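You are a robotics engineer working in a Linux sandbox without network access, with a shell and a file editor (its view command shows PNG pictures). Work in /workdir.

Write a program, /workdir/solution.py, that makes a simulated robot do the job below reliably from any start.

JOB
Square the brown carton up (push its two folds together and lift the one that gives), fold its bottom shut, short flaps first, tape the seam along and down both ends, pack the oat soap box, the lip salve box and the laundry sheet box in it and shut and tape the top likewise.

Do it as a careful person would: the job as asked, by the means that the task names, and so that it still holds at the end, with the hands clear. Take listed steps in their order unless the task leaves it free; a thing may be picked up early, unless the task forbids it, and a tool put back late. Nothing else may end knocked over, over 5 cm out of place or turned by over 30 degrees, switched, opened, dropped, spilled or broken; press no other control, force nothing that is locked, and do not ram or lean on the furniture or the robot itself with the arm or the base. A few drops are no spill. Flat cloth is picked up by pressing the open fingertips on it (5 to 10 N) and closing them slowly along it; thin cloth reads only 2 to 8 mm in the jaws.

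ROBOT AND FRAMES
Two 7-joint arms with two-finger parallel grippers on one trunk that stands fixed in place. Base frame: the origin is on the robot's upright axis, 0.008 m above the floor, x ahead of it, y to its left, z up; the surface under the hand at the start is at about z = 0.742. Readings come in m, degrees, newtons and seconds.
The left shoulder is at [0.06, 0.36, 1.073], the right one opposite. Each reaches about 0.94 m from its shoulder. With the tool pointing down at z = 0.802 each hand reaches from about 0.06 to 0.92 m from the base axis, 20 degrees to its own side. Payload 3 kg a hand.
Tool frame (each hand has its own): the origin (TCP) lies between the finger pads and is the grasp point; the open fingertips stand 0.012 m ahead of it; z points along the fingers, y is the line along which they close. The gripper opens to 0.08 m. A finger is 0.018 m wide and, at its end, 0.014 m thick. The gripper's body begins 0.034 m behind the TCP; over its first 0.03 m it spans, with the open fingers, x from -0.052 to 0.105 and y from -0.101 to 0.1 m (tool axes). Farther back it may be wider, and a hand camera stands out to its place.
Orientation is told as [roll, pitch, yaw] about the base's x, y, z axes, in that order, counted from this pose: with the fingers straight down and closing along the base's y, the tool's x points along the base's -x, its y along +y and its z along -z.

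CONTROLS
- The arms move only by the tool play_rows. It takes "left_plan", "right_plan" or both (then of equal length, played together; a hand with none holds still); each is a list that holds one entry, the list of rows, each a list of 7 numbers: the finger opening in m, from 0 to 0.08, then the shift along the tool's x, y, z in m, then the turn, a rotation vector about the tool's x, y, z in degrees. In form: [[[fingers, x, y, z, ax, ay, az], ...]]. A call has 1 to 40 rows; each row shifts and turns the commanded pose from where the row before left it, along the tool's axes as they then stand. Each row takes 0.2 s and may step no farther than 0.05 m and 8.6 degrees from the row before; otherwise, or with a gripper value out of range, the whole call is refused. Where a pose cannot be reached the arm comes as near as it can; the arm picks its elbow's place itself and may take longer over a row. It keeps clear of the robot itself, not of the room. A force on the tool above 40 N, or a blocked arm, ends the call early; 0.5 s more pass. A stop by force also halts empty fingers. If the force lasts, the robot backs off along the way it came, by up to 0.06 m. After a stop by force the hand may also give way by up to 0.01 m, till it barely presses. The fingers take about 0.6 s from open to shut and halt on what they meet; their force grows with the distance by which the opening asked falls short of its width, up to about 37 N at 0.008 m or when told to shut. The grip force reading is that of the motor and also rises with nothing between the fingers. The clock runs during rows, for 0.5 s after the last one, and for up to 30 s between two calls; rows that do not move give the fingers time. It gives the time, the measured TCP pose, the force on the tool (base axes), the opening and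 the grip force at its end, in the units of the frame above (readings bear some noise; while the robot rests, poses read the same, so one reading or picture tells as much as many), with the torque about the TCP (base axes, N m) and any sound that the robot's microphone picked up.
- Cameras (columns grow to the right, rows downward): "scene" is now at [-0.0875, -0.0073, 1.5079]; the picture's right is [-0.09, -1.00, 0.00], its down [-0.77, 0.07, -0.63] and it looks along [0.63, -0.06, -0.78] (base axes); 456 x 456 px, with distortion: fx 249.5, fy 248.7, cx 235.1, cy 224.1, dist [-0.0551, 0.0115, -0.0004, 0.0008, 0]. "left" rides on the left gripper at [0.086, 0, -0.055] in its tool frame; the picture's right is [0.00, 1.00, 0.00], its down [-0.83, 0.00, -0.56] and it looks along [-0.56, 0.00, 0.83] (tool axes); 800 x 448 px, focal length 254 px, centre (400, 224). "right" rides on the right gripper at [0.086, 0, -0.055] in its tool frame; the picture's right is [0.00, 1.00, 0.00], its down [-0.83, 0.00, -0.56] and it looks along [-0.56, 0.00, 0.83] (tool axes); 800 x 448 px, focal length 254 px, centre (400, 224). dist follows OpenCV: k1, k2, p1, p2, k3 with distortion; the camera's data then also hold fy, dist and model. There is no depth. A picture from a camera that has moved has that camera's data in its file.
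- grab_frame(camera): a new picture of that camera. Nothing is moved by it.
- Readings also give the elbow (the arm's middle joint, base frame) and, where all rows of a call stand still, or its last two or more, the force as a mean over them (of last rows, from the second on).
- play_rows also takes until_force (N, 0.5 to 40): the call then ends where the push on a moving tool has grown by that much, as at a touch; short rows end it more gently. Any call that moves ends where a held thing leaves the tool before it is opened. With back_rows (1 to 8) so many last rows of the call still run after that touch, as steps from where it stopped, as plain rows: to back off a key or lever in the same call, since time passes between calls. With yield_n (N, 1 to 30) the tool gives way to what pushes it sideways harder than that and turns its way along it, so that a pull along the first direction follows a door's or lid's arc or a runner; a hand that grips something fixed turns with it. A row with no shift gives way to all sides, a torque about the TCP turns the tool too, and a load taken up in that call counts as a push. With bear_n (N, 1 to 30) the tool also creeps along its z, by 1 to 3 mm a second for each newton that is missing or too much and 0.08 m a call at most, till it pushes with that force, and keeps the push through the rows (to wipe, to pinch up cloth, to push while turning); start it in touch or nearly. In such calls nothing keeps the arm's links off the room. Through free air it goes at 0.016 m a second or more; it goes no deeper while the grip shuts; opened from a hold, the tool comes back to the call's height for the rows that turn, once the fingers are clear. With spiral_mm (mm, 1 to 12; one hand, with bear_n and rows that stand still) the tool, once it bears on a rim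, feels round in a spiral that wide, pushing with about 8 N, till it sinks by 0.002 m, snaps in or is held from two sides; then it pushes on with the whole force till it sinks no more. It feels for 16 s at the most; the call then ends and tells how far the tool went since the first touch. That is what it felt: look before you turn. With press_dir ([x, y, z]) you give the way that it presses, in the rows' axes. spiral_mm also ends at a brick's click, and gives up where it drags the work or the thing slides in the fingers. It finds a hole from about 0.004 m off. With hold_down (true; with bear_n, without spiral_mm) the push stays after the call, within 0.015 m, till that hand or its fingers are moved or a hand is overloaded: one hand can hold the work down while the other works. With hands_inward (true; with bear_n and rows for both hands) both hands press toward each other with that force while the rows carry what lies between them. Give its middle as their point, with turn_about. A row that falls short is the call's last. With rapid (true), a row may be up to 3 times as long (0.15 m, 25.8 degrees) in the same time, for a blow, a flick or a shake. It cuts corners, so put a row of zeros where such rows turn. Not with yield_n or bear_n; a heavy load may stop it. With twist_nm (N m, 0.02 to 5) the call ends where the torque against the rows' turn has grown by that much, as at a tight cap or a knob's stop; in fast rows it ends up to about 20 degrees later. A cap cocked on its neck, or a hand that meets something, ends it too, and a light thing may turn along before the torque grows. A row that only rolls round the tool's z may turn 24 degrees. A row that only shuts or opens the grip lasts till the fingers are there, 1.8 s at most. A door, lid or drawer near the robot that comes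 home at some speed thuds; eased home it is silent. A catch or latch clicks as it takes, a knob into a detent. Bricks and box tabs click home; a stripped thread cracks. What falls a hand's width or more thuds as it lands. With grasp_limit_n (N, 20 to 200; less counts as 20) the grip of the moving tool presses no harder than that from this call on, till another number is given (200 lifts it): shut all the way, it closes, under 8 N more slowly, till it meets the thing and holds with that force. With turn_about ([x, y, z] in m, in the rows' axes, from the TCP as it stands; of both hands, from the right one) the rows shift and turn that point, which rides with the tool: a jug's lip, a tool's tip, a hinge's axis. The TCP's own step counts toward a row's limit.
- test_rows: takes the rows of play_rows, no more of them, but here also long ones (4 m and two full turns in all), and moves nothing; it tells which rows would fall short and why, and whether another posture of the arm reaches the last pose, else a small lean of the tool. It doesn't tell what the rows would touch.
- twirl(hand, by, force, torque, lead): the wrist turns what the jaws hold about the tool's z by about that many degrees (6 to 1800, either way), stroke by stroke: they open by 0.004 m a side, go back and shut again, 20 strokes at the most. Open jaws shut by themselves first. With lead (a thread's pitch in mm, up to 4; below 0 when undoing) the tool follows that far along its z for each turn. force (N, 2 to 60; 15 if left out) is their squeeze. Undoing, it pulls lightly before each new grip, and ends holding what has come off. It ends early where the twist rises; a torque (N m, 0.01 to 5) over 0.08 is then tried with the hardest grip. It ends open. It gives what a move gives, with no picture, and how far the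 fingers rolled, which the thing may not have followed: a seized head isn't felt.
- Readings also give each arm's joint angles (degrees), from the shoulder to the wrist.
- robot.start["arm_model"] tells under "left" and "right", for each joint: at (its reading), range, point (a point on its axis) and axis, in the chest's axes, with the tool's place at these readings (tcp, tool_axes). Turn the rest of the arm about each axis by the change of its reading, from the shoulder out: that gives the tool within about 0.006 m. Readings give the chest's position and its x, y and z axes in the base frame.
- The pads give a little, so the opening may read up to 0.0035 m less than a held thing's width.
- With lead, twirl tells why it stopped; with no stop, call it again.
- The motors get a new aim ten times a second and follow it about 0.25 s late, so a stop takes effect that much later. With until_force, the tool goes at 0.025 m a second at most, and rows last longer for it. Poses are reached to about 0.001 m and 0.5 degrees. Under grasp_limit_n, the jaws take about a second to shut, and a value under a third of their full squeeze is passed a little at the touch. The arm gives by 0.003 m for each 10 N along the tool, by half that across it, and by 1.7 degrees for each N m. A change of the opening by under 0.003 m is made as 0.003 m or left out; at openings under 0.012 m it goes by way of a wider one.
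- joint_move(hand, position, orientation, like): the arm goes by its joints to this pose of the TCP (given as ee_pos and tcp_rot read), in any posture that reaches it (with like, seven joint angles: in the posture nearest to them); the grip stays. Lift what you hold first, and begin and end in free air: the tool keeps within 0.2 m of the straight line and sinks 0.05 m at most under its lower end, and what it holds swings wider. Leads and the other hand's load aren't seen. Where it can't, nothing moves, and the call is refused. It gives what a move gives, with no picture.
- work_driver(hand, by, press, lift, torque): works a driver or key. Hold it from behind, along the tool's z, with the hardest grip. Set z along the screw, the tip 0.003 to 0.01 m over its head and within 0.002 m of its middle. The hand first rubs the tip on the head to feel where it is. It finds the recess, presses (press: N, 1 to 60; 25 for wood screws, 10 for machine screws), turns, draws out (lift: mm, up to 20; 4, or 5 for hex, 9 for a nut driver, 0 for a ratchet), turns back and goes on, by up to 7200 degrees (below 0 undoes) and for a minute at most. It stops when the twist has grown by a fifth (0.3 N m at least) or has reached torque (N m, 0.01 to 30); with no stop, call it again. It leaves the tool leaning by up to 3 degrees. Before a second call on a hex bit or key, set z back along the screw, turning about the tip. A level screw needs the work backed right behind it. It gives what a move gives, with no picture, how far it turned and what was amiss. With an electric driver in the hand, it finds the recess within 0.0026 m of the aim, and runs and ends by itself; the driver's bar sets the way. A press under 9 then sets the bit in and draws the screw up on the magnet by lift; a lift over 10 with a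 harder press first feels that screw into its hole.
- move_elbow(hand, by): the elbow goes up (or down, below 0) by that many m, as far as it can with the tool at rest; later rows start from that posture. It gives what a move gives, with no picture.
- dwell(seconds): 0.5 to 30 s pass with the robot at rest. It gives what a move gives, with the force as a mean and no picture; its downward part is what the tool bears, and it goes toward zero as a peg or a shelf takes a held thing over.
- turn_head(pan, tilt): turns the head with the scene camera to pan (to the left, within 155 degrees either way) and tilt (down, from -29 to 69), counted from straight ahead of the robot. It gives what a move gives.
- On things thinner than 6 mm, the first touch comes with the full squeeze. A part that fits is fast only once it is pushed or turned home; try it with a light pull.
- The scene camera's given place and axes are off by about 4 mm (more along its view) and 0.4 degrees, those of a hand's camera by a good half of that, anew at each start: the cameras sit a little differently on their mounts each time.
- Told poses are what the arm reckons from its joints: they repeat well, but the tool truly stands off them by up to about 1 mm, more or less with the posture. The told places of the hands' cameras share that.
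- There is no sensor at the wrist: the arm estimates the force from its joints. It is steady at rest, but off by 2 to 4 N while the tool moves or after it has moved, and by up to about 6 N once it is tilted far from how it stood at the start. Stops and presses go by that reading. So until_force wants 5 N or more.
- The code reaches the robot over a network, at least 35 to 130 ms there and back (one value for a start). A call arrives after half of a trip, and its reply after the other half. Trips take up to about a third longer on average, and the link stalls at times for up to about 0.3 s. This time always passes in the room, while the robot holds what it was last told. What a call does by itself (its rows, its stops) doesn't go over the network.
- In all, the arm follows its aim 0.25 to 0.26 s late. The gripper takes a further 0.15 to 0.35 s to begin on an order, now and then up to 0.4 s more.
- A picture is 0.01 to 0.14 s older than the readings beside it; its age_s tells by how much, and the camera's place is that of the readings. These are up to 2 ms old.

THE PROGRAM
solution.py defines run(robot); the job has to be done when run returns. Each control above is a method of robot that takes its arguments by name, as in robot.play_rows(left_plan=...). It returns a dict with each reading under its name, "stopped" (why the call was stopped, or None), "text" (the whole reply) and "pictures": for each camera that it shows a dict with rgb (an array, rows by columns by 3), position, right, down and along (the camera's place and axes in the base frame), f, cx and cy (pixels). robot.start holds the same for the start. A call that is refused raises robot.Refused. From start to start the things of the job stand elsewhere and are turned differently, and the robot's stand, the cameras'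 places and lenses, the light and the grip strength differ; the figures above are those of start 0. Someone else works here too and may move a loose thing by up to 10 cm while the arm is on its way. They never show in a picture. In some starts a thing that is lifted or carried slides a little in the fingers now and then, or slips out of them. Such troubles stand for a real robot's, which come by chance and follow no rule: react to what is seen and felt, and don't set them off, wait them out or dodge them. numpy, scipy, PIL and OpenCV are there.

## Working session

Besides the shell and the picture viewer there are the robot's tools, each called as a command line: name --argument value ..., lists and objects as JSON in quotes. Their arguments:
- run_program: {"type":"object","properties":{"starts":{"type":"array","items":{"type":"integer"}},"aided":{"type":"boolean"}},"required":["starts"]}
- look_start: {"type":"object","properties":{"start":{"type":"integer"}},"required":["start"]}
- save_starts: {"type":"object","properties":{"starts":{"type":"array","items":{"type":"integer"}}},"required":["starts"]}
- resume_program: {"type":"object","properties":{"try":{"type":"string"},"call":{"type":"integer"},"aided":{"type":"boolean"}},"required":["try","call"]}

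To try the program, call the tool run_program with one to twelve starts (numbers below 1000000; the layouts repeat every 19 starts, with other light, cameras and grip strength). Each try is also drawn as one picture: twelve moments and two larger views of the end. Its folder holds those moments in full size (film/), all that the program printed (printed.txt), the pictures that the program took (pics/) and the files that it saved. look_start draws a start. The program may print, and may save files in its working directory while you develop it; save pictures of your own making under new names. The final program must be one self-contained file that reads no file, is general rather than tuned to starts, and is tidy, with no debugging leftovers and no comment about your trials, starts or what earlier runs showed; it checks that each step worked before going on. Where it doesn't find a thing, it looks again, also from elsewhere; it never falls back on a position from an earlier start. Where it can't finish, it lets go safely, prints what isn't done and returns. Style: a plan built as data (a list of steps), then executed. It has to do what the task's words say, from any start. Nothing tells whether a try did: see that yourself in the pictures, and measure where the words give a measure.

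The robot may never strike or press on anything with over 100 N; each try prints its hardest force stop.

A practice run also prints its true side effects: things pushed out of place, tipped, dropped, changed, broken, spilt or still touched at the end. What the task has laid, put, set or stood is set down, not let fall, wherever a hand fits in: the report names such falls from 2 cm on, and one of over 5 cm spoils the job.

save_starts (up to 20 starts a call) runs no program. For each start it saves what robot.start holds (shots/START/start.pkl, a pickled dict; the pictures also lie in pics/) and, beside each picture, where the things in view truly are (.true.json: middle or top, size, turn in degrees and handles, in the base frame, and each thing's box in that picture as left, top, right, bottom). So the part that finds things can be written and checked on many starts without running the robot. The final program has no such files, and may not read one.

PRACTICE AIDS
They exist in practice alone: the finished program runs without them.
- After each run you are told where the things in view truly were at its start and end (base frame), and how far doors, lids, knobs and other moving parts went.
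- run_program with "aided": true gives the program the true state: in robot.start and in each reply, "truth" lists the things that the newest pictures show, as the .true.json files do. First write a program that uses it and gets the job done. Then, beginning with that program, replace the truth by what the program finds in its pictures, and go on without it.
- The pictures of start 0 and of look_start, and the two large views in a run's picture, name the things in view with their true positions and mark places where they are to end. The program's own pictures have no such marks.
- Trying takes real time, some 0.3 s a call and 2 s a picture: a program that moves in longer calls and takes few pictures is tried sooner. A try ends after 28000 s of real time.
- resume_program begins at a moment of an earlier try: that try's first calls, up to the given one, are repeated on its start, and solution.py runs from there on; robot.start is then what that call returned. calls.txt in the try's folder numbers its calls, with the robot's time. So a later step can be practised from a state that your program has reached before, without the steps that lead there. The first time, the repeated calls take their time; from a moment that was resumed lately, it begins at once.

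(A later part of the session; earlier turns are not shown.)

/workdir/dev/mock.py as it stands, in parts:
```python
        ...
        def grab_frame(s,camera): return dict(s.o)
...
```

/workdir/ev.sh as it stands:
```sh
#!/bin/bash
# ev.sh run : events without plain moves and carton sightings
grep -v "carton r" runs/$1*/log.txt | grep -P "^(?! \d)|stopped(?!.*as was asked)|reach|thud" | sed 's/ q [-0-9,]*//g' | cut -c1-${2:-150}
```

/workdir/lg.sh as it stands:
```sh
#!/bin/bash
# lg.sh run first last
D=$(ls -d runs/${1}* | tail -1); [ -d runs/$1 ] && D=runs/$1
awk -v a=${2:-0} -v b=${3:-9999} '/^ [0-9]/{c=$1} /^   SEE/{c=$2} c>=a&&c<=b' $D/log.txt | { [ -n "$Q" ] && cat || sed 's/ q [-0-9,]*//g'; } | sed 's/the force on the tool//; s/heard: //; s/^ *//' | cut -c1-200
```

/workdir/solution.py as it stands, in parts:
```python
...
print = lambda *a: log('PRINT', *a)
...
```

```bash
cd /workdir && ./ev.sh 057_start50 170 | tail -n +81 | head -70; ./lg.sh 057_start50 148 215
```

```text
   CHOSE [-0.04, 90.0, 0.0] m17#12 0s
   CHOSE [-0.04, 90.0, 0.0] m16#4 0s
NOTE refused 621 joint_move right it found no way there; nothing moved
   SEE 638 box r0.16 true (544,265,749) -170.0 err 1,0,1/-0.2 q0.65,0.97
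   SEE 653 box r0.07 true (647,1,802) -90.0 err -1,1,1/-0.7 q0.57,0.97
STEP 13 fold the top's short flaps call 653 t1182
   CHOSE [0.0, 70.0, -0.04] m18#5 1s
   CHOSE [0.0, 70.0, -0.04] m18#5 2s
STEP 14 fold the top's long flaps call 706 t1293
   CHOSE [] m13#4 0s
STEP 15 tape the top's seam along and down both ends call 720 t1327
   CHOSE [] m11#7 0s
   SEE 731 gun r0.16 true (678,-408,745) 7.0 roll 0 err 1,1,1/0.3 q0.69,0.95
NOTE pressed 0,0,0
NOTE pressed 0,0,0
NOTE pressed 0,0,0,0,0,0,0,0,0
   pressed 1,1,1
TROUBLE 15 #808 tape the tape does not hold all along
PRINT Could not tape the top's seam along and down both ends: the tape does not hold all along
STEP 15 tape the top's seam along and down both ends call 821 t1483
   CHOSE [] m14#7 0s
   SEE 831 gun r0.16 true (679,-405,745) 7.0 roll 0 err 1,-0,1/0.6 q0.70,0.97
NOTE pressed 0,0,0
NOTE pressed 0,0,0
NOTE pressed 0,0,0,0,0,0,0,0,0
NOTE pressed 1,0,1
TROUBLE 15 #910 tape the tape does not hold all along
PRINT Could not tape the top's seam along and down both ends: the tape does not hold all along
STEP 15 tape the top's seam along and down both ends call 923 t1637
   CHOSE [] m15#7 0s
   SEE 933 gun r0.16 true (681,-403,745) 8.0 roll 0 err 1,-0,1/0.1 q0.71,0.96
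NOTE pressed 0,0,0
NOTE pressed 0,0,0
NOTE pressed 0,0,0,0,0,0,0,0,0
   pressed 1,1,1
TROUBLE 15 #1004 tape the tape does not hold all along
PRINT Could not tape the top's seam along and down both ends: the tape does not hold all along
STEP 15 tape the top's seam along and down both ends call 1017 t1785
   CHOSE [] m15#7 0s
   SEE 1027 gun r0.16 true (683,-402,745) 8.0 roll 0 err 0,1,1/0.2 q0.71,0.95
NOTE pressed 0,0,0
NOTE pressed 0,0,0
NOTE pressed 0,0,0,0,0,0,0,0,0
   pressed 1,1,1
TROUBLE 15 #1099 tape the tape does not hold all along
PRINT Could not tape the top's seam along and down both ends: the tape does not hold all along
PRINT Not done: tape the top's seam along and down both ends; take the hands away
END t1923
148 t318 | l 554,-114,938 F -1,-4,15 w68.8 | r 674,-411,1075 F -1,1,-0 w80.0
149 t320 | l 554,-114,938 F -0,-4,15 w68.8 | r 675,-411,891 F -3,-0,-1 w80.0
SEE 150 gun r0.16 true (674,-410,745) 7.0 roll 0 err 1,-0,1/-0.1 q0.68,0.96
151 t324 | l 554,-114,938 F -1,-3,15 w68.8 | r 674,-410,775 F -1,1,-1 w60.1
152 t326 | l 554,-114,938 F -0,-3,15 w68.8 | r 674,-411,775 F -1,1,-1 w22.0
153 t327 | l 554,-114,938 F -1,-3,15 w68.8 | r 674,-411,874 F 0,2,-4 w22.0
154 t332 | l 554,-114,938 F 0,-4,14 w68.8 | r 757,-80,1146 F -3,0,-6 w22.0
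155 t334 | l 554,-114,938 F 0,-3,14 w68.8 | r 752,-39,1056 F -4,2,-4 w22.0
156 t335 | l 554,-114,938 F -1,-3,14 w68.8 | r 741,-43,1057 F -0,4,-3 w22.3
157 t336 | l 554,-114,938 F -1,-3,14 w68.8 | r 740,-43,1057 F -0,4,-3 w22.3
158 t336 | l 554,-114,938 F -1,-3,14 w68.8 | r 738,-44,1057 F -0,5,-4 w22.3
159 t337 | l 554,-114,938 F -1,-3,14 w68.8 | r 738,-45,1058 F -0,4,-4 w22.6
160 t338 | l 554,-114,938 F -1,-3,14 w68.8 | r 736,-45,1058 F -0,4,-4 w22.6
161 t339 | l 554,-114,938 F -1,-3,14 w68.8 | r 735,-46,1058 F -0,5,-3 w22.9
162 t339 | l 554,-114,938 F -1,-3,14 w68.8 | r 734,-47,1058 F -0,4,-4 w22.9
163 t340 | l 554,-114,938 F -1,-3,14 w68.8 | r 732,-47,1058 F 0,4,-3 w23.2
164 t341 | l 554,-114,938 F -1,-3,14 w68.8 | r 730,-47,1058 F 1,4,-4 w23.2
165 t342 | l 554,-114,938 F -1,-3,14 w68.8 | r 728,-48,1057 F 1,4,-3 w23.6
166 t343 | l 554,-114,938 F -1,-3,14 w68.8 | r 728,-48,1077 F -1,1,-4 w23.6
167 t344 | l 554,-114,938 F -0,-3,13 w68.8 | r 728,-48,1097 F -2,2,-7 w23.6
NOTE pressed 0,0,0
168 t347 | l 554,-114,938 F -0,-3,14 w68.8 | r 734,-46,1118 F -4,0,-6 w22.0
169 t348 | l 554,-114,938 F -1,-3,13 w68.8 | r 721,-50,1116 F -3,1,-2 w22.0
170 t349 | l 554,-114,938 F -1,-4,14 w68.8 | r 720,-51,1116 F -3,-0,3 w22.0
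171 t350 | l 554,-114,938 F -1,-4,14 w68.8 | r 720,-51,1116 F -3,-0,5 w22.0
172 t351 | l 554,-114,938 F -1,-3,14 w68.8 | r 721,-51,1116 F -2,-0,8 w22.0
173 t352 | l 554,-114,938 F -1,-3,14 w68.8 | r 703,-57,1114 F -2,0,4 w22.0
174 t353 | l 554,-114,938 F -1,-3,13 w68.8 | r 703,-57,1114 F -2,-1,8 w22.0
175 t354 | l 554,-114,938 F -1,-3,14 w68.8 | r 685,-63,1113 F -2,2,8 w22.0
NOTE pressed 0,0,0
176 t356 | l 556,-112,980 F 2,-2,-1 w70.1 | r 686,-63,1112 F -2,2,8 w22.0
177 t357 | l 500,38,980 F -1,-2,2 w70.1 | r 686,-64,1112 F -4,2,8 w22.0
178 t362 | l 569,67,980 F -2,0,1 w80.0
179 t365 | l 604,-27,938 F -5,-2,12 w80.0 | r 685,-63,1116 F -3,-1,12 w22.0
180 t367 | l 604,-27,938 F -6,-1,12 w80.0 | r 668,-70,1117 F -2,3,4 w22.0
181 t367 | l 604,-27,938 F -6,-1,12 w80.0 | r 668,-71,1117 F -2,2,6 w22.0
182 t368 | l 604,-27,938 F -5,-1,12 w80.0 | r 668,-71,1117 F -2,2,9 w22.0
183 t370 | l 603,-27,938 F -6,-1,13 w79.7 | r 640,-81,1116 F 1,5,9 w22.0
184 t372 | l 603,-27,938 F -6,-0,12 w80.0 | r 608,-92,1112 F -1,2,2 w23.9
185 t373 | l 604,-27,938 F -6,-1,12 w80.0 | r 608,-92,1112 F -1,1,6 w23.6
186 t374 | l 604,-27,938 F -6,-1,12 w80.0 | r 608,-92,1112 F -2,1,8 w23.6
187 t376 | l 604,-27,938 F -6,-1,12 w80.0 | r 578,-104,1108 F -3,2,5 w23.6
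188 t376 | l 604,-27,938 F -6,-1,12 w80.0 | r 577,-104,1108 F -4,2,9 w23.6
189 t378 | l 604,-27,938 F -6,-0,12 w80.0 | r 547,-115,1103 F -2,2,4 w23.9
190 t379 | l 604,-27,938 F -6,-1,12 w80.0 | r 547,-115,1103 F -3,1,7 w23.9
191 t380 | l 604,-27,938 F -6,-1,12 w80.0 | r 546,-115,1102 F -4,-0,12 w23.9
192 t382 | l 604,-27,938 F -6,-1,12 w80.0 | r 516,-126,1096 F -2,2,4 w23.9
193 t383 | l 604,-27,938 F -6,-1,12 w80.0 | r 516,-126,1095 F -4,1,9 w23.9
194 t385 | l 604,-27,938 F -6,-1,12 w80.0 | r 486,-137,1089 F -2,1,4 w23.9
195 t385 | l 604,-27,938 F -6,-1,12 w80.0 | r 486,-137,1088 F -3,0,8 w23.9
196 t387 | l 604,-27,938 F -6,-1,12 w80.0 | r 457,-148,1080 F -2,2,4 w24.2
197 t388 | l 604,-27,938 F -6,-1,12 w80.0 | r 458,-148,1080 F -4,0,7 w24.2
198 t390 | l 604,-27,938 F -6,-1,12 w80.0 | r 428,-159,1072 F -2,1,2 w24.2
NOTE pressed 0,0,0,0,0,0,0,0,0
199 t391 | l 605,-30,937 F -2,-0,14 w80.0
200 t397 | l 605,-30,937 F -2,-0,15 w80.0 | r 358,-185,1016 F -2,-0,-4 w22.0
201 t398 | l 605,-30,937 F -2,-0,15 w80.0 | r 365,-181,1016 F -8,-0,-5 w22.0
202 t398 | l 605,-30,938 F -1,-0,15 w80.0 | r 367,-181,1016 F -8,0,-4 w22.0 rip
203 t400 | l 605,-30,937 F -2,0,15 w80.0 | r 367,-181,996 F -7,0,-2 w22.0
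204 t400 | l 606,-30,938 F -1,-0,15 w80.0 | r 368,-181,996 F -7,-1,-3 w22.0 rip
205 t402 | l 606,-30,937 F -2,0,15 w80.0 | r 368,-181,976 F -8,-1,-2 w22.0
206 t403 | l 606,-30,937 F -1,0,15 w80.0 | r 369,-181,975 F -8,-1,-3 w22.0 rip
pressed 1,1,1
207 t405 | l 606,-30,937 F -1,-0,15 w80.0 | r 405,-168,1020 F -6,-0,-6 w22.3
208 t406 | l 606,-30,937 F -2,0,16 w80.0 | r 414,-164,1027 F -6,0,-4 w22.3
209 t407 | l 607,-30,938 F 4,-1,14 w80.0 | r 422,-160,1033 F -14,-3,-4 w22.3
210 t408 | l 608,-28,937 F 4,1,14 w79.0 | r 434,-156,1039 F -12,-3,-3 w22.3
211 t408 | l 608,-28,937 F 3,2,15 w78.7 | r 446,-152,1044 F -7,-1,-3 w22.0
212 t410 | l 608,-28,937 F 3,2,15 w78.7 | r 457,-147,1048 F -7,0,-5 w22.0
213 t411 | l 608,-28,937 F 3,2,15 w78.7 | r 411,-165,1048 F -3,1,-3 w22.0
214 t412 | l 608,-28,937 F 3,2,15 w78.7 | r 431,-222,1048 F -6,4,-4 w22.0
215 t414 | l 608,-28,937 F 2,2,15 w78.7 | r 431,-222,1155 F -4,2,-4 w22.0 snap
```

```bash
cd /workdir && ./lg.sh 057_start50 265 318 | sed 's/| l [^|]*|/|/' ; ./lg.sh 057_start50 356 400 | sed 's/| l [^|]*|/|/'
```

```text
SEE 265 gun r0.16 true (676,-410,745) 7.0 roll 0 err 1,1,1/0.1 q0.69,0.95
266 t514 | r 676,-410,775 F -1,1,4 w60.1
267 t515 | r 676,-410,775 F -1,2,3 w22.0
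268 t517 | r 676,-409,874 F -1,0,-5 w22.0
269 t522 | r 770,-22,1146 F -5,2,-4 w22.0
270 t523 | r 786,16,1056 F -5,2,-5 w22.0
271 t525 | r 774,18,1056 F -2,2,-4 w22.0
272 t525 | r 773,18,1057 F -1,3,-4 w22.0 rip
273 t527 | r 773,18,1076 F -2,1,-5 w22.0
274 t527 | r 772,18,1076 F -0,1,-5 w22.0 rip
275 t529 | r 772,18,1095 F -1,0,-6 w22.3 rip
pressed 1,1,1
276 t531 | r 767,20,1118 F -3,3,-4 w22.0
277 t532 | r 754,22,1117 F -2,2,2 w22.0 rip
278 t534 | r 735,26,1117 F -2,2,3 w22.0 rip
279 t535 | r 716,28,1117 F -2,1,5 w22.0 rip
pressed 1,1,1
280 t537 | l 580,51,980 F -2,-2,1 w70.1
281 t538 | r 716,28,1117 F -4,2,7 w22.0
282 t543 | l 682,201,981 F 0,-0,2 w80.0
283 t546 | l 664,101,938 F -6,1,12 w80.0
284 t548 | r 697,32,1118 F -2,2,6 w22.0 rip
285 t550 | r 666,37,1117 F -2,1,7 w22.0 rip
286 t551 | r 635,42,1116 F -5,1,6 w22.0 rip
287 t553 | r 603,48,1113 F -3,1,5 w22.0 rip
288 t555 | r 570,53,1109 F -4,2,3 w22.0 rip
289 t557 | r 539,58,1104 F -3,-0,3 w22.0 rip
290 t559 | r 508,64,1099 F -3,1,3 w22.0 rip
291 t561 | r 476,69,1092 F -5,2,4 w22.0 rip
292 t563 | r 446,74,1085 F -3,2,2 w22.0 rip
pressed 1,1,1,1,1,1,1,1,1
293 t564 | l 664,98,937 F -6,0,14 w80.0
294 t570 | r 372,86,1015 F -3,-1,-2 w22.0
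295 t571 | r 380,85,1015 F -9,2,-4 w22.0 rip
296 t572 | r 381,86,995 F -7,1,-3 w22.0
297 t573 | r 382,85,995 F -9,1,-3 w22.0 rip
298 t574 | r 382,85,974 F -7,1,-3 w22.0
299 t575 | r 382,85,974 F -9,1,-4 w22.0
300 t576 | r 384,85,974 F -11,1,-4 w22.3
301 t577 | r 385,84,974 F -10,1,-4 w22.6
302 t577 | r 387,84,974 F -10,1,-5 w22.6
303 t578 | r 388,84,973 F -12,3,-4 w22.9
NOTE pressed 1,1,0
304 t580 | r 421,79,1018 F -6,1,-5 w22.9
305 t581 | r 432,76,1025 F -8,2,-5 w22.6
306 t582 | r 442,74,1032 F -7,2,-5 w22.6
307 t583 | r 453,73,1038 F -7,0,-5 w22.3 snap
308 t584 | r 404,81,1038 F -5,1,-2 w22.0
309 t586 | r 394,22,1038 F -6,3,-4 w22.0
310 t587 | r 394,22,1154 F -6,0,-4 w22.0
311 t589 | r 394,22,1154 F -6,1,-4 w22.0
312 t590 | l 684,217,980 F -1,-1,1 w80.0
313 t591 | r 394,22,1154 F -6,1,-4 w22.0
314 t594 | l 440,270,1106 F 1,-2,2 w80.0
315 t601 | r 676,-410,823 F -1,1,-1 w22.0
316 t602 | r 676,-409,803 F -0,1,2 w0.0 stopped in row 6 (right hand): the held thing left the tool; the commanded pose is now the measured one
TROUBLE 8 #316 tape put_gun_back lay_gun_down stopped in row 6 (right hand): the held thing left the tool; the commanded pose is now the measured one
PRINT Could not tape the bottom's seam along and down both ends: stopped in row 6 (right hand): the held thing left the tool; the commanded pose is now the measured one
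SEE 356 gun r0.16 true (678,-409,745) 7.0 roll 0 err 1,1,1/0.2 q0.69,0.95
357 t666 | r 678,-408,775 F -1,1,-1 w60.1
358 t668 | r 678,-408,775 F -2,1,0 w22.0
359 t669 | r 677,-408,874 F -1,1,-5 w22.0
360 t674 | r 772,-21,1146 F -6,1,-6 w22.0
361 t676 | r 788,17,1056 F -5,2,-5 w22.0
362 t677 | r 776,19,1057 F -3,1,-4 w22.0
363 t677 | r 775,19,1056 F -2,0,-4 w22.0
364 t678 | r 774,19,1056 F -0,-0,-5 w22.0
365 t679 | r 772,19,1056 F -0,-1,-5 w22.0
366 t680 | r 771,20,1056 F 1,0,-5 w22.3
367 t680 | r 770,20,1057 F 1,1,-4 w22.3
368 t681 | r 768,20,1057 F 0,-0,-5 w22.3
369 t682 | r 766,20,1057 F 2,-0,-5 w22.6
370 t683 | r 765,20,1056 F 2,0,-5 w22.6
371 t684 | r 764,21,1057 F 2,0,-6 w22.9
372 t685 | r 763,21,1076 F -2,2,-6 w22.9
373 t686 | r 763,21,1096 F -1,-1,-5 w22.9
NOTE pressed 0,0,0
374 t689 | r 769,21,1118 F -2,1,-4 w22.0
375 t690 | r 755,23,1116 F -4,1,-3 w22.0
376 t691 | r 755,23,1116 F -5,-1,2 w22.0
377 t692 | r 755,22,1116 F -6,-1,2 w22.0
378 t692 | r 754,22,1115 F -6,-1,6 w22.0
379 t693 | r 755,23,1115 F -6,-2,8 w22.0
380 t695 | r 736,26,1113 F -2,1,6 w22.0
381 t695 | r 737,26,1113 F -2,1,8 w22.0
382 t697 | r 718,30,1113 F -1,1,7 w22.0
NOTE pressed 0,0,0
383 t698 | r 718,30,1113 F -1,1,8 w22.0
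384 t700 | r 718,30,1113 F -3,2,8 w22.0
385 t704 | r 718,30,1113 F -4,2,8 w22.0
386 t708 | r 717,30,1116 F -5,1,15 w22.0
387 t710 | r 699,32,1116 F -4,0,3 w22.0
388 t710 | r 699,32,1116 F -4,0,5 w22.0
389 t711 | r 698,32,1116 F -5,0,9 w22.0
390 t713 | r 671,36,1116 F 2,0,5 w22.0
391 t714 | r 670,36,1116 F 2,-1,10 w22.0
392 t716 | r 636,43,1112 F -4,1,4 w23.2 rip
393 t718 | r 604,48,1109 F -2,0,3 w23.2 rip
394 t720 | r 572,54,1105 F -2,-0,2 w23.2 rip
395 t722 | r 539,59,1100 F -4,-0,2 w22.9 rip
396 t724 | r 508,64,1094 F -4,0,1 w22.6 rip
397 t725 | r 478,70,1088 F -4,2,1 w22.6 rip
398 t727 | r 447,75,1081 F -3,-0,2 w22.6 rip
NOTE pressed 0,0,1,1,1,1,1,1,1
399 t729 | l 666,99,937 F -4,-1,13 w80.0
400 t734 | r 374,88,1015 F -6,-1,-4 w22.0
```

```bash
cd /workdir && grep -n "pressed" runs/057_start54/log.txt | head -3; ./lg.sh 057_start54 130 180 | sed 's/| l [^|]*|/|/' | head -50; cat dev/run_dev.py
```

```text
147:   pressed 1,1,1
152:   pressed 1,1,1
166:   pressed 1,1,1,1,1,1,1,1,1
130 t302 | r 656,-703,784 F -2,1,2 w22.0
131 t305 | r 656,-704,883 F -1,1,-4 w22.0
132 t310 | r 698,-294,1156 F 0,-3,-5 w22.0
133 t311 | r 701,-252,1065 F 0,-3,-6 w22.0
134 t313 | r 689,-255,1066 F 5,-2,-7 w22.0 rip
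135 t314 | r 690,-255,1086 F 4,-3,-8 w22.0 rip
136 t316 | r 689,-255,1104 F 5,-2,-8 w22.0 rip
pressed 1,1,1
137 t318 | r 682,-256,1126 F 2,-3,-5 w22.0
138 t319 | r 668,-258,1127 F 3,-3,4 w22.0 rip
139 t321 | r 649,-262,1127 F 2,-3,4 w22.0 rip
140 t322 | r 630,-265,1127 F 1,-4,4 w22.0 rip
pressed 1,1,1
141 t324 | l 494,-290,990 F -0,-1,-0 w70.0
142 t326 | l 466,-133,990 F 1,-1,1 w70.0
143 t332 | l 538,-116,990 F -0,-2,-1 w80.1
144 t335 | l 557,-214,948 F -0,-0,11 w80.1
145 t337 | r 612,-268,1127 F 2,-2,4 w22.0 rip
146 t339 | r 582,-274,1126 F 0,-2,5 w22.0 rip
147 t341 | r 550,-279,1125 F 2,-2,6 w22.0 rip
148 t343 | r 517,-285,1123 F 2,-2,2 w22.0 rip
149 t345 | r 486,-291,1119 F 2,-3,3 w22.0 rip
150 t347 | r 454,-297,1114 F 2,-3,2 w22.0 rip
151 t349 | r 423,-303,1108 F 1,-2,2 w22.0 rip
152 t351 | r 392,-309,1102 F 1,-3,1 w22.0 rip
153 t353 | r 362,-314,1095 F 1,-3,-1 w22.0 rip
pressed 1,1,1,1,1,1,1,1,1
154 t354 | l 558,-218,947 F -0,-1,12 w80.1
155 t360 | r 287,-327,1025 F 1,-3,-6 w22.0
156 t361 | r 296,-326,1025 F -1,-4,-6 w22.0
157 t362 | r 297,-326,1025 F -4,-4,-5 w22.0 rip
158 t363 | r 297,-326,1005 F -4,-4,-4 w22.0 rip
159 t365 | r 297,-325,984 F -3,-4,-6 w22.0
160 t366 | r 298,-325,984 F -6,-4,-6 w22.0 rip
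pressed 1,1,1
161 t367 | r 336,-318,1028 F 1,-4,-7 w22.0
162 t368 | r 347,-317,1035 F 0,-3,-7 w22.0
163 t370 | r 357,-315,1041 F -2,-3,-7 w22.0 snap
164 t371 | r 308,-324,1041 F 2,-2,-5 w22.0
165 t372 | r 319,-383,1041 F -0,-3,-6 w22.0
166 t374 | r 319,-383,1164 F -0,-2,-7 w22.0
167 t376 | r 319,-383,1164 F -0,-2,-7 w22.0
168 t378 | r 320,-382,1164 F 0,-3,-6 w22.0
169 t379 | r 319,-382,1164 F -0,-3,-7 w22.0
170 t382 | r 319,-383,1164 F 1,-3,-6 w22.0
171 t388 | r 657,-704,832 F -0,1,-4 w22.0
172 t392 | r 656,-705,784 F -1,1,-3 w22.0
173 t393 | r 656,-705,784 F -1,1,1 w59.8
174 t395 | r 656,-704,1085 F -1,-0,-1 w59.8
175 t398 | r 591,-408,1199 F -1,-0,-0 w59.8
def err(a, t, per=360):
    if a is None: return 'NONE'
    s = '%s/%.1f' % (fm(a.foot - t.foot, 1000), wrap(a.heading - t.heading, 0, per))
    return s + (' c%.0f f%s' % (a.corner - t.corner, fm(np.subtract(a.flaps, t.flaps))) if isinstance(a, Carton) else ' ROLL %d' % a.roll if isinstance(a, Gun) and a.roll != t.roll else '')
def spied(name, find):
    def call(views, thing, *a):
        t0 = _time.time(); found = find(views, thing, *a); t = None
        try: t = {'carton': lambda: true_carton(thing), 'gun': true_gun, 'box': lambda: true_box(next(n for n in BOXES if BOXES[n][1] == thing.colour))}[name]()
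        except Exception: pass
        if name == 'carton' and T.get('brown carton', {}).get('_call', -9) < CALL[0] - 2: t = None
        q = 'q%.2f,%.2f' % (contrast(views, found), edge_support(views, found).mean()) if found else ''
        log('   SEE', CALL[0], name, 'r%s' % (a[:1] or '?'), *(('true', show(t), 'err', err(found, t, 180 if name == 'box' else 360)) if t else (show(found) if found else 'NONE',)), q)
        pickle.dump(dict(name=name, guess=enc(thing), true=t and enc(t), found=found and enc(found), args=a, views=[(v.tag, v.place, v.axes, v.hands) for v in views]), open('see%03d_%s%d.pkl' % (CALL[0], name, len(SEES)), 'wb')); SEES.append(1)
        return found
    return call
SEES = []
find_carton, find_gun, find_box = spied('carton', find_carton), spied('gun', find_gun), spied('box', find_box)
_st = still_there
still_there = lambda views, carton: spied('carton', lambda v, c, r: c if _st(v, c) else None)(views, carton, 0)
_vi = View.__init__
def _view_init(s, picture, hands): _vi(s, picture, hands); s.tag = CALL[0]; s.hands = hands
View.__init__ = _view_init
_ts = taped_share
def taped_share(views, carton):
    r = _ts(views, carton); log('%s taped %.2f' % ('NOTE' if r < 1 else '  ', r)); return r
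_pt = Job.press_tape
def _press(s, *a):
    r = _pt(s, *a); log('  ' if all(r) else 'NOTE', 'pressed', fm(r)); return r
Job.press_tape = _press
_choose = choose
def choose(options, margins, favour=0):
    t0 = _time.time(); o = _choose(options, margins, favour)
    if len(options) > 100:
        v = list(margins(o)); log('   CHOSE', show(o) if isinstance(o, Thing) else [show(x) if isinstance(x, Thing) else round(float(x), 2) for x in o], 'm%.0f#%d %.0fs' % (min(v), np.argmin(v), _time.time() - t0))
    return o
_run = run; _Job = Job; _PLAN = list(PLAN)
def run(robot):
    global Job
    if STATE: T.update(STATE['T'])
    robot = Spy(robot); job = JOB[0] = _Job(robot); Job = lambda r: job
    if STATE:
        job.__dict__.update(dec(STATE['job'])); job.eyes.offsets = STATE['offsets']
        if 'boxes' in job.__dict__: job.things = {GUN: job.__dict__.pop('gun'), **job.__dict__.pop('boxes')}
    def wrapped(i, step):
        def call(job):
            if i not in BEGUN:
                BEGUN.add(i); pickle.dump(dict(call=CALL[0], T=T, offsets=job.eyes.offsets, arm_model=robot.start['arm_model'], job=enc({k: v for k, v in job.__dict__.items() if k not in ('arms', 'eyes', 'views', 'forms', 'put_back')})), open('state%02d.pkl' % i, 'wb'))
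            if i > LAST: raise StopIteration
            log('STEP', i, step.name, 'call', CALL[0], 't%.0f' % job.arms.reading['time'])
            try:
                if step.chore: job.place_for(step.chore)
                step.action(job)
            except (Trouble, robot.Refused) as e:
                log('TROUBLE', i, '#%d' % CALL[0], *[f.name for f in traceback.extract_tb(e.__traceback__)[1:] if f.name not in ('move', 'call')], str(e)[:150])
                for c in ('scene', 'left', 'right'): robot.grab_frame(camera=c)
                if not RETRY: raise StopIteration
                raise
            if i == 2: log('   table %.4f edge %s' % (job.table, show(job.edge)), 'true %.4f' % zt() if 'toiletries tray' in T else '')
        return Step(step.name, call)
    BEGUN = set(); PLAN[:] = [wrapped(i, s) for i, s in enumerate(_PLAN) if i >= FIRST]
    try: _run(robot); log('END t%.0f' % job.arms.reading['time'])
    except StopIteration: log('STOPPED')
    except Exception: log('CRASH', traceback.format_exc()[-900:])
_tt = _Job.touch_table
def _touch(s, hand):
    r = _tt(s, hand); log('%s touch %s %.1f' % ('NOTE' if abs(r[2]) > 0.002 else '  ', hand, 1000 * r[2])); return r
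_Job.touch_table = _touch
```

```bash
cd /workdir && cat > dev/snap.py <<'EOF'
import pickle, numpy as np
from scipy.spatial.transform import Rotation
def run(robot):
    s = robot.start
    out = {'reading': {k: v for k, v in s.items() if k not in ('pictures',)}}
    for c in ('right', 'left', 'scene'):
        o = robot.grab_frame(camera=c)
        out[c] = o
        tr = o.get('truth'); tr = tr.get('things', []) if isinstance(tr, dict) else tr
        A = Rotation.from_euler('xyz', s['right_tcp_rot'], degrees=True).as_matrix() @ np.diag([-1, 1, -1])
        for t in tr:
            if 'gun' in t['name']:
                print(c, t)
                print('in tool', np.round((np.array(t['centre']) - s['right_ee_pos']) @ A, 4), np.round((np.array(t['handles'][0]) - s['right_ee_pos']) @ A, 4))
    print(s['right_ft_torque'], s['right_wrist_force'], s['right_finger_force'])
    pickle.dump(out, open('snap.pkl', 'wb'))
EOF
cp dev/snap.py solution.py; sed -n 150,157p runs/057_start50/calls.txt | cut -c1-120
```

```text
150 319.9 s grab_frame
151 324.2 s play_rows
152 325.5 s play_rows
153 327.1 s play_rows
154 332.0 s play_rows
155 333.6 s play_rows
156 334.8 s play_rows
157 335.6 s play_rows
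```

resume_program --try "057_start50" --call 155 --aided true

```text
start 50: the program ran to its end; ended at 334 s after 3 calls; force stops 0; side effects: care carton back bottom is still touched; care carton front bottom is still touched; tape gun is still touched; picture: runs/058_start50/film.png
truly, at the start (base frame, m): brown carton middle [0.686, 0.025, 0.746], turned -101.0 degrees; oat soap box middle [0.521, 0.427, 0.765], turned -168.0 degrees; brown carton inside top [0.643, 0.034, 0.823], turned -101.0 degrees; lip salve box middle [0.533, 0.344, 0.76], turned -177.0 degrees; laundry sheet box middle [0.544, 0.265, 0.764], turned -170.0 degrees; brown carton back bottom flap middle [0.57, -0.105, 0.755], turned to 0.0 degrees (shut 90.0, open 0.0); brown carton right bottom flap middle [0.567, -0.14, 0.749], turned to -0.0 degrees (shut 90.0, open 0.0); brown carton front bottom flap middle [0.599, 0.042, 0.746], turned to 0.0 degrees (shut 90.0, open 0.0); brown carton left bottom flap middle [0.61, 0.076, 0.753], turned to 0.0 degrees (shut 90.0, open 0.0); brown carton back wall middle [0.657, -0.122, 0.755], turned to 178.0 degrees (shut 90.0, open 0.0); brown carton left wall middle [0.693, 0.06, 0.753], turned to 2.0 degrees (shut 90.0, open 0.0); brown carton back top flap middle [0.745, -0.139, 0.755], turned to 0.0 degrees (shut 90.0, open 0.0); toiletries tray middle [0.532, 0.348, 0.75], turned -172.0 degrees; brown carton front top flap middle [0.774, 0.008, 0.746], turned to 0.0 degrees (shut 90.0, open 0.0); brown carton left top flap middle [0.776, 0.043, 0.753], turned to 0.0 degrees (shut 90.0, open 0.0)
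truly, at the end (base frame, m): brown carton middle [0.648, -0.16, 0.871], turned 20.0 degrees; oat soap box middle [0.521, 0.427, 0.765], turned -168.0 degrees; brown carton inside top [0.621, -0.088, 0.916], turned 20.0 degrees; lip salve box middle [0.533, 0.344, 0.76], turned -177.0 degrees; laundry sheet box middle [0.544, 0.265, 0.764], turned -170.0 degrees; brown carton left bottom flap middle [0.556, -0.114, 0.918], turned to 90.0 degrees (shut 90.0, open 0.0); red tape gun middle [0.769, -0.018, 1.025], turned 84.0 degrees; brown carton left wall middle [0.519, -0.125, 0.871], turned to 87.4 degrees (shut 90.0, open 0.0); brown carton front bottom flap middle [0.635, -0.124, 0.922], turned to 90.2 degrees (shut 90.0, open 0.0); brown carton back bottom flap middle [0.614, -0.05, 0.922], turned to 90.3 degrees (shut 90.0, open 0.0); brown carton back wall middle [0.601, -0.014, 0.871], turned to 92.6 degrees (shut 90.0, open 0.0); brown carton right bottom flap middle [0.693, -0.06, 0.918], turned to 90.0 degrees (shut 90.0, open 0.0); brown carton left top flap middle [0.519, -0.125, 0.786], turned to 0.1 degrees (shut 90.0, open 0.0); brown carton right wall middle [0.73, -0.048, 0.871], turned to 87.4 degrees (shut 90.0, open 0.0); brown carton back top flap middle [0.601, -0.014, 0.782], turned to 0.6 degrees (shut 90.0, open 0.0); brown carton right top flap middle [0.73, -0.049, 0.786], turned to 0.0 degrees (shut 90.0, open 0.0)
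truly, parts that move: brown carton back bottom flap turns from 90 (shut) to 0 (open) degrees: 0 at the start, -1.5 to 90.3 on the way, 90.3 at the end; brown carton right bottom flap turns from 90 (shut) to 0 (open) degrees: -0 at the start, -0 to 144.6 on the way, 90 at the end; brown carton front bottom flap turns from 90 (shut) to 0 (open) degrees: 0 at the start, -1.5 to 90.2 on the way, 90.2 at the end; brown carton left bottom flap turns from 90 (shut) to 0 (open) degrees: 0 at the start, 0 to 145.4 on the way, 90 at the end; brown carton back wall turns from 90 (shut) to 0 (open) degrees: 178 at the start, 46.7 to 178 on the way, 92.6 at the end; brown carton left wall turns from 90 (shut) to 0 (open) degrees: 2 at the start, 2 to 133.3 on the way, 87.4 at the end; brown carton back top flap turns from 90 (shut) to 0 (open) degrees: 0 at the start, 0 to 0.7 on the way, 0.6 at the end; brown carton front top flap turns from 90 (shut) to 0 (open) degrees: 0 at the start, 0 to 0.6 on the way, 0.5 at the end
right {'name': 'red tape gun', 'centre': [0.769, -0.018, 1.024], 'size': [0.307, 0.125, 0.058], 'yaw': 84.0, 'tilt': 109, 'foot_top_z': [0.861, 1.187], 'handles': [[0.749, -0.058, 1.108]]}
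in tool [-0.0357  0.0176  0.0142] [ 0.0527 -0.0001 -0.0165]
left {'name': 'red tape gun', 'centre': [0.769, -0.018, 1.024], 'size': [0.307, 0.125, 0.058], 'yaw': 84.0, 'tilt': 109, 'foot_top_z': [0.862, 1.187], 'handles': [[0.749, -0.058, 1.109]]}
in tool [-0.0357  0.0176  0.0142] [ 0.0537  0.0001 -0.0165]
scene {'name': 'red tape gun', 'centre': [0.769, -0.018, 1.025], 'size': [0.307, 0.125, 0.058], 'yaw': 84.0, 'tilt': 109, 'foot_top_z': [0.862, 1.188], 'handles': [[0.749, -0.058, 1.109]]}
in tool [-0.0347  0.0177  0.0142] [ 0.0537  0.0001 -0.0165]
[-0.05, 0.0, -0.1] [-4.3, 1.9, -3.8] 25.3
```

```bash
cd /workdir && ls runs/058_start50/pics; python3 - <<'EOF'
from PIL import Image
import glob
fs=sorted(glob.glob('runs/058_start50/pics/*.png'))[-3:]
ims=[Image.open(f) for f in fs]
W=Image.new('RGB',(1256,896))
for f,i in zip(fs,ims):
    W.paste(i,(0,0) if 'right' in f else (0,448) if 'left' in f else (800,0))
W.save('m.png')
EOF
```

```text
191_right.json
191_right.png
192_left.json
192_left.png
193_scene.json
193_scene.png
```

View /workdir/m.png

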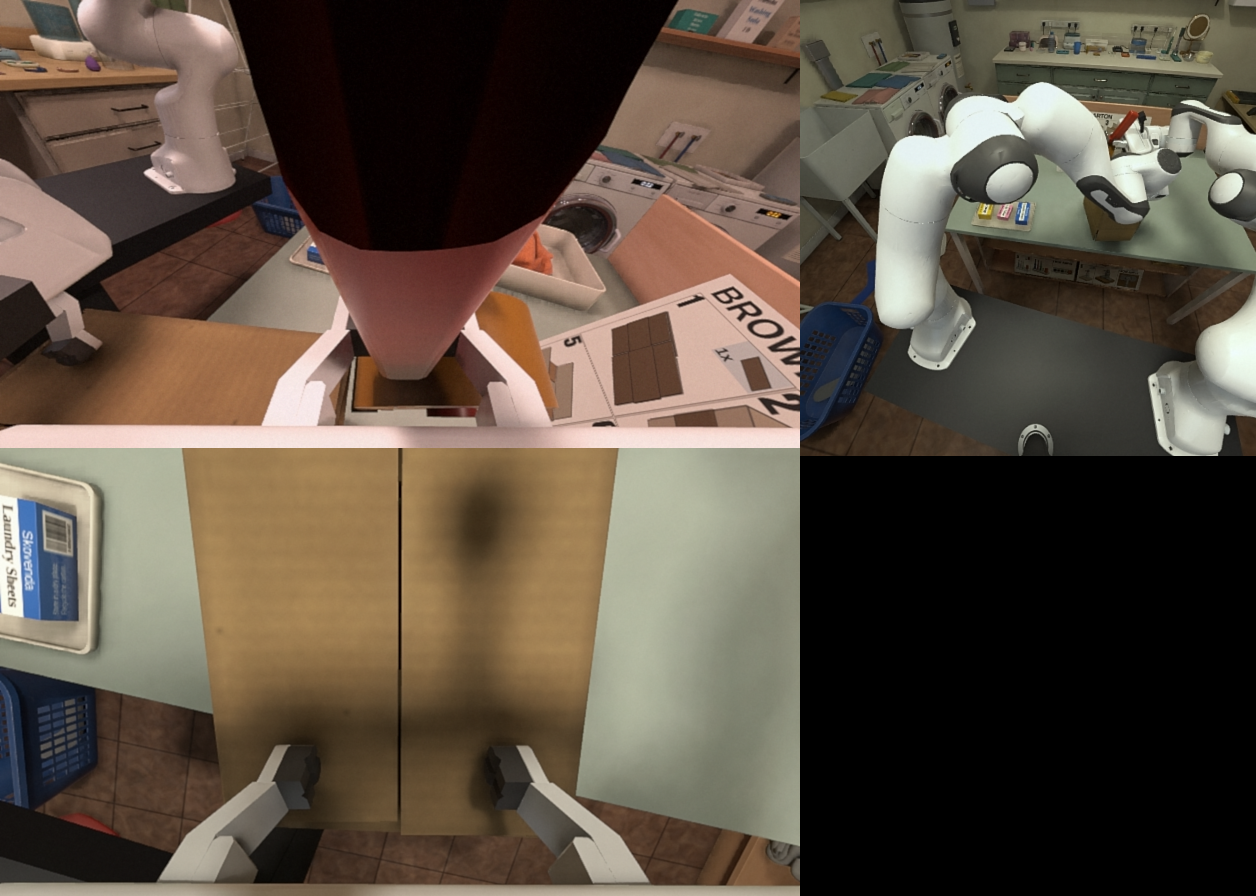

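resume_program --try "057_start50" --call 153 --aided true

```text
start 50: the program ran to its end; ended at 327 s after 3 calls; force stops 0; side effects: care carton back bottom is still touched; care carton front bottom is still touched; tape gun is still touched; picture: runs/059_start50/film.png
truly, at the start (base frame, m): brown carton middle [0.686, 0.025, 0.746], turned -101.0 degrees; oat soap box middle [0.521, 0.427, 0.765], turned -168.0 degrees; brown carton inside top [0.643, 0.034, 0.823], turned -101.0 degrees; lip salve box middle [0.533, 0.344, 0.76], turned -177.0 degrees; laundry sheet box middle [0.544, 0.265, 0.764], turned -170.0 degrees; brown carton back bottom flap middle [0.57, -0.105, 0.755], turned to 0.0 degrees (shut 90.0, open 0.0); brown carton right bottom flap middle [0.567, -0.14, 0.749], turned to -0.0 degrees (shut 90.0, open 0.0); brown carton front bottom flap middle [0.599, 0.042, 0.746], turned to 0.0 degrees (shut 90.0, open 0.0); brown carton left bottom flap middle [0.61, 0.076, 0.753], turned to 0.0 degrees (shut 90.0, open 0.0); brown carton back wall middle [0.657, -0.122, 0.755], turned to 178.0 degrees (shut 90.0, open 0.0); brown carton left wall middle [0.693, 0.06, 0.753], turned to 2.0 degrees (shut 90.0, open 0.0); brown carton back top flap middle [0.745, -0.139, 0.755], turned to 0.0 degrees (shut 90.0, open 0.0); toiletries tray middle [0.532, 0.348, 0.75], turned -172.0 degrees; brown carton front top flap middle [0.774, 0.008, 0.746], turned to 0.0 degrees (shut 90.0, open 0.0); brown carton left top flap middle [0.776, 0.043, 0.753], turned to 0.0 degrees (shut 90.0, open 0.0)
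truly, at the end (base frame, m): brown carton middle [0.648, -0.16, 0.871], turned 20.0 degrees; oat soap box middle [0.521, 0.427, 0.765], turned -168.0 degrees; brown carton inside top [0.621, -0.088, 0.916], turned 20.0 degrees; lip salve box middle [0.533, 0.344, 0.76], turned -177.0 degrees; laundry sheet box middle [0.544, 0.265, 0.764], turned -170.0 degrees; brown carton left bottom flap middle [0.556, -0.114, 0.918], turned to 90.0 degrees (shut 90.0, open 0.0); red tape gun middle [0.708, -0.388, 0.873], turned 7.0 degrees; brown carton left wall middle [0.519, -0.125, 0.871], turned to 87.4 degrees (shut 90.0, open 0.0); brown carton front bottom flap middle [0.635, -0.124, 0.922], turned to 90.1 degrees (shut 90.0, open 0.0); brown carton back bottom flap middle [0.614, -0.05, 0.922], turned to 90.3 degrees (shut 90.0, open 0.0); brown carton back wall middle [0.601, -0.014, 0.871], turned to 92.6 degrees (shut 90.0, open 0.0); brown carton right bottom flap middle [0.693, -0.06, 0.918], turned to 90.0 degrees (shut 90.0, open 0.0); brown carton left top flap middle [0.519, -0.125, 0.786], turned to 0.1 degrees (shut 90.0, open 0.0); brown carton front top flap middle [0.648, -0.16, 0.782], turned to 0.6 degrees (shut 90.0, open 0.0); brown carton back top flap middle [0.601, -0.014, 0.782], turned to 0.5 degrees (shut 90.0, open 0.0); brown carton right top flap middle [0.73, -0.049, 0.786], turned to 0.0 degrees (shut 90.0, open 0.0)
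truly, parts that move: brown carton back bottom flap turns from 90 (shut) to 0 (open) degrees: 0 at the start, -1.5 to 90.3 on the way, 90.3 at the end; brown carton right bottom flap turns from 90 (shut) to 0 (open) degrees: -0 at the start, -0 to 144.6 on the way, 90 at the end; brown carton front bottom flap turns from 90 (shut) to 0 (open) degrees: 0 at the start, -1.5 to 90.1 on the way, 90.1 at the end; brown carton left bottom flap turns from 90 (shut) to 0 (open) degrees: 0 at the start, 0 to 145.4 on the way, 90 at the end; brown carton back wall turns from 90 (shut) to 0 (open) degrees: 178 at the start, 46.7 to 178 on the way, 92.6 at the end; brown carton left wall turns from 90 (shut) to 0 (open) degrees: 2 at the start, 2 to 133.3 on the way, 87.4 at the end; brown carton back top flap turns from 90 (shut) to 0 (open) degrees: 0 at the start, 0 to 0.7 on the way, 0.5 at the end; brown carton front top flap turns from 90 (shut) to 0 (open) degrees: 0 at the start, 0 to 0.6 on the way, 0.6 at the end
right {'name': 'red tape gun', 'centre': [0.708, -0.388, 0.873], 'size': [0.307, 0.125, 0.058], 'yaw': 7.0, 'tilt': 1, 'foot_top_z': [0.842, 0.903], 'handles': [[0.617, -0.417, 0.873]]}
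in tool [-0.037   0.0182  0.0012] [0.0568 0.     0.0021]
left {'name': 'red tape gun', 'centre': [0.708, -0.388, 0.873], 'size': [0.307, 0.125, 0.058], 'yaw': 7.0, 'tilt': 1, 'foot_top_z': [0.842, 0.903], 'handles': [[0.617, -0.417, 0.874]]}
in tool [-0.037   0.0182  0.0012] [0.0568 0.     0.0011]
scene {'name': 'red tape gun', 'centre': [0.708, -0.388, 0.873], 'size': [0.307, 0.125, 0.058], 'yaw': 7.0, 'tilt': 1, 'foot_top_z': [0.842, 0.903], 'handles': [[0.617, -0.417, 0.874]]}
in tool [-0.037   0.0182  0.0012] [0.0568 0.     0.0011]
[-0.31, 0.31, 0.03] [0.4, 1.8, -4.5] 25.3
```

resume_program --try "057_start54" --call 131 --aided true

```text
start 54: the program ran to its end; ended at 305 s after 3 calls; force stops 0; side effects: care carton back bottom is still touched; care carton front bottom is still touched; tape gun is still touched; picture: runs/060_start54/film.png
truly, at the start (base frame, m): brown carton middle [0.672, -0.286, 0.756], turned -100.0 degrees; oat soap box middle [0.649, -0.081, 0.774], turned 14.0 degrees; brown carton inside top [0.628, -0.278, 0.832], turned -100.0 degrees; lip salve box middle [0.634, 0.002, 0.769], turned 5.0 degrees; laundry sheet box middle [0.621, 0.08, 0.773], turned 12.0 degrees; brown carton back bottom flap middle [0.559, -0.418, 0.765], turned to 0.0 degrees (shut 90.0, open 0.0); brown carton front bottom flap middle [0.585, -0.271, 0.756], turned to 0.0 degrees (shut 90.0, open 0.0); brown carton left bottom flap middle [0.594, -0.237, 0.762], turned to 0.0 degrees (shut 90.0, open 0.0); brown carton back wall middle [0.647, -0.433, 0.765], turned to 178.0 degrees (shut 90.0, open 0.0); toiletries tray middle [0.635, -0.002, 0.759], turned 10.0 degrees; brown carton left wall middle [0.678, -0.251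, 0.762], turned to 2.0 degrees (shut 90.0, open 0.0); brown carton back top flap middle [0.734, -0.448, 0.765], turned to 0.0 degrees (shut 90.0, open 0.0); brown carton front top flap middle [0.76, -0.3, 0.756], turned to 0.0 degrees (shut 90.0, open 0.0); brown carton left top flap middle [0.762, -0.265, 0.762], turned to 0.0 degrees (shut 90.0, open 0.0)
truly, at the end (base frame, m): brown carton middle [0.58, -0.353, 0.88], turned 10.0 degrees; oat soap box middle [0.649, -0.081, 0.774], turned 14.0 degrees; brown carton inside top [0.567, -0.278, 0.925], turned 10.0 degrees; lip salve box middle [0.634, 0.002, 0.769], turned 5.0 degrees; laundry sheet box middle [0.621, 0.08, 0.773], turned 12.0 degrees; brown carton left bottom flap middle [0.497, -0.291, 0.927], turned to 89.7 degrees (shut 90.0, open 0.0); red tape gun middle [0.693, -0.685, 0.882], turned 3.0 degrees; brown carton left wall middle [0.459, -0.296, 0.88], turned to 88.0 degrees (shut 90.0, open 0.0); brown carton front bottom flap middle [0.573, -0.316, 0.931], turned to 89.4 degrees (shut 90.0, open 0.0); brown carton back bottom flap middle [0.565, -0.239, 0.931], turned to 90.0 degrees (shut 90.0, open 0.0); brown carton back wall middle [0.559, -0.201, 0.88], turned to 92.0 degrees (shut 90.0, open 0.0); brown carton right bottom flap middle [0.642, -0.264, 0.927], turned to 89.7 degrees (shut 90.0, open 0.0); brown carton left top flap middle [0.459, -0.296, 0.796], turned to 0.1 degrees (shut 90.0, open 0.0); brown carton back top flap middle [0.559, -0.202, 0.792], turned to 0.6 degrees (shut 90.0, open 0.0); brown carton right top flap middle [0.68, -0.258, 0.796], turned to 0.0 degrees (shut 90.0, open 0.0); toiletries tray middle [0.635, -0.002, 0.759], turned 10.0 degrees
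truly, parts that move: brown carton back bottom flap turns from 90 (shut) to 0 (open) degrees: 0 at the start, -1.5 to 90.3 on the way, 90 at the end; brown carton front bottom flap turns from 90 (shut) to 0 (open) degrees: 0 at the start, -1.4 to 90.3 on the way, 89.4 at the end; brown carton left bottom flap turns from 90 (shut) to 0 (open) degrees: 0 at the start, 0 to 143.2 on the way, 89.7 at the end; brown carton back wall turns from 90 (shut) to 0 (open) degrees: 178 at the start, 46.3 to 178 on the way, 92 at the end; brown carton left wall turns from 90 (shut) to 0 (open) degrees: 2 at the start, 2 to 133.7 on the way, 88 at the end; brown carton back top flap turns from 90 (shut) to 0 (open) degrees: 0 at the start, 0 to 0.8 on the way, 0.6 at the end; brown carton front top flap turns from 90 (shut) to 0 (open) degrees: 0 at the start, 0 to 0.9 on the way, 0.8 at the end; brown carton left top flap turns from 90 (shut) to 0 (open) degrees: 0 at the start, 0 to 0.1 on the way, 0.1 at the end
right {'name': 'red tape gun', 'centre': [0.693, -0.685, 0.882], 'size': [0.307, 0.125, 0.058], 'yaw': 3.0, 'tilt': 0, 'foot_top_z': [0.852, 0.912], 'handles': [[0.601, -0.706, 0.882]]}
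in tool [-0.0376  0.0168  0.0011] [0.0553 0.0002 0.0011]
left {'name': 'red tape gun', 'centre': [0.693, -0.685, 0.882], 'size': [0.307, 0.125, 0.058], 'yaw': 3.0, 'tilt': 0, 'foot_top_z': [0.852, 0.912], 'handles': [[0.601, -0.706, 0.882]]}
in tool [-0.0376  0.0168  0.0011] [0.0553 0.0002 0.0011]
scene {'name': 'red tape gun', 'centre': [0.693, -0.685, 0.882], 'size': [0.307, 0.125, 0.058], 'yaw': 3.0, 'tilt': 0, 'foot_top_z': [0.852, 0.912], 'handles': [[0.601, -0.706, 0.882]]}
in tool [-0.0376  0.0168  0.0011] [0.0553 0.0002 0.0011]
[-0.26, 0.14, -0.16] [-1.4, 0.6, -4.3] 44.3
```

```bash
cd /workdir && grep -B14 -A6 "NOTE pressed" runs/057_start53/log.txt | sed 's/ q [-0-9,]*//g; s/| l [^|]*|/|/; s/heard: //' | cut -c1-100; echo; grep -B9 -A1 "NOTE pressed" runs/057_start52/log.txt | sed 's/ q [-0-9,]*//g; s/| l [^|]*|/|/; s/heard: //' | cut -c1-100; grep -c "pressed" runs/0[45]*/log.txt | awk -F: '{s+=$2} END{print s/4}'; grep "NOTE pressed" runs/0[45]*/log.txt | grep -v start50
```

```text
 147 t330 | r 524,-216,1112 F 2,2,6 w21.8 rip
 148 t332 | r 494,-222,1105 F 2,4,8 w21.8 rip
 149 t333 | r 463,-228,1098 F 1,2,8 w21.8 rip
   pressed 1,1,1,1,1,1,1,1,1
 150 t335 | r 463,-228,1098 F 1,1,9 w21.8
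 151 t340 | r 389,-241,1028 F 0,2,0 w22.1
 152 t341 | r 396,-240,1027 F -4,2,0 w22.1 rip
 153 t342 | r 397,-240,1008 F -4,1,0 w22.1 rip
 154 t344 | r 397,-240,987 F -4,1,1 w22.1
 155 t345 | r 398,-240,987 F -6,1,0 w22.1
 156 t346 | r 399,-239,986 F -6,2,0 w22.1
 157 t346 | r 400,-239,987 F -7,1,1 w22.1
 158 t347 | r 402,-239,986 F -7,1,1 w22.1
 159 t348 | r 404,-238,986 F -8,1,1 w22.1
NOTE pressed 1,1,0
 160 t350 | r 438,-233,1031 F -0,1,-1 w22.1
 161 t351 | r 448,-231,1038 F -2,2,-0 w22.1
 162 t352 | r 459,-229,1044 F 0,2,0 w22.1
 163 t353 | r 471,-227,1050 F -1,2,0 w22.1
 164 t354 | r 482,-225,1055 F -2,2,-0 w22.1 snap
 165 t355 | r 432,-234,1055 F 1,2,1 w22.1

 141 t303 | r 752,-33,1142 F 2,1,-5 w22.1
 142 t305 | r 768,6,1052 F 2,1,-5 w22.1
 143 t306 | r 757,7,1053 F 7,-1,-3 w22.1 rip
 144 t307 | r 757,6,1072 F 6,-0,-6 w22.1
 145 t308 | r 756,6,1072 F 7,-1,-6 w22.1
 146 t309 | r 755,6,1072 F 8,-0,-6 w22.1
 147 t310 | r 754,7,1073 F 10,-1,-6 w22.1
 148 t310 | r 752,7,1073 F 10,-1,-5 w22.1
 149 t312 | r 752,6,1092 F 8,-0,-6 w22.1 rip
NOTE pressed 1,0,1
 150 t314 | r 749,9,1113 F 3,2,-4 w22.1
 151 t315 | r 735,11,1112 F 4,2,1 w22.1 rip
 152 t316 | r 716,14,1112 F 5,2,4 w22.1
 153 t317 | r 716,15,1112 F 5,2,7 w22.1
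 154 t318 | r 698,18,1112 F 6,1,7 w22.1 rip
NOTE pressed 1,0,1
 155 t320 | r 698,18,1112 F 6,1,8 w22.1
40.25
runs/046_start44/log.txt:NOTE pressed 1,0,1
runs/046_start44/log.txt:NOTE pressed 1,0,1
runs/046_start48/log.txt:NOTE pressed 1,1,0
runs/057_start51/log.txt:NOTE pressed 1,0,1
runs/057_start52/log.txt:NOTE pressed 1,0,1
runs/057_start52/log.txt:NOTE pressed 1,0,1
runs/057_start53/log.txt:NOTE pressed 1,1,0
```

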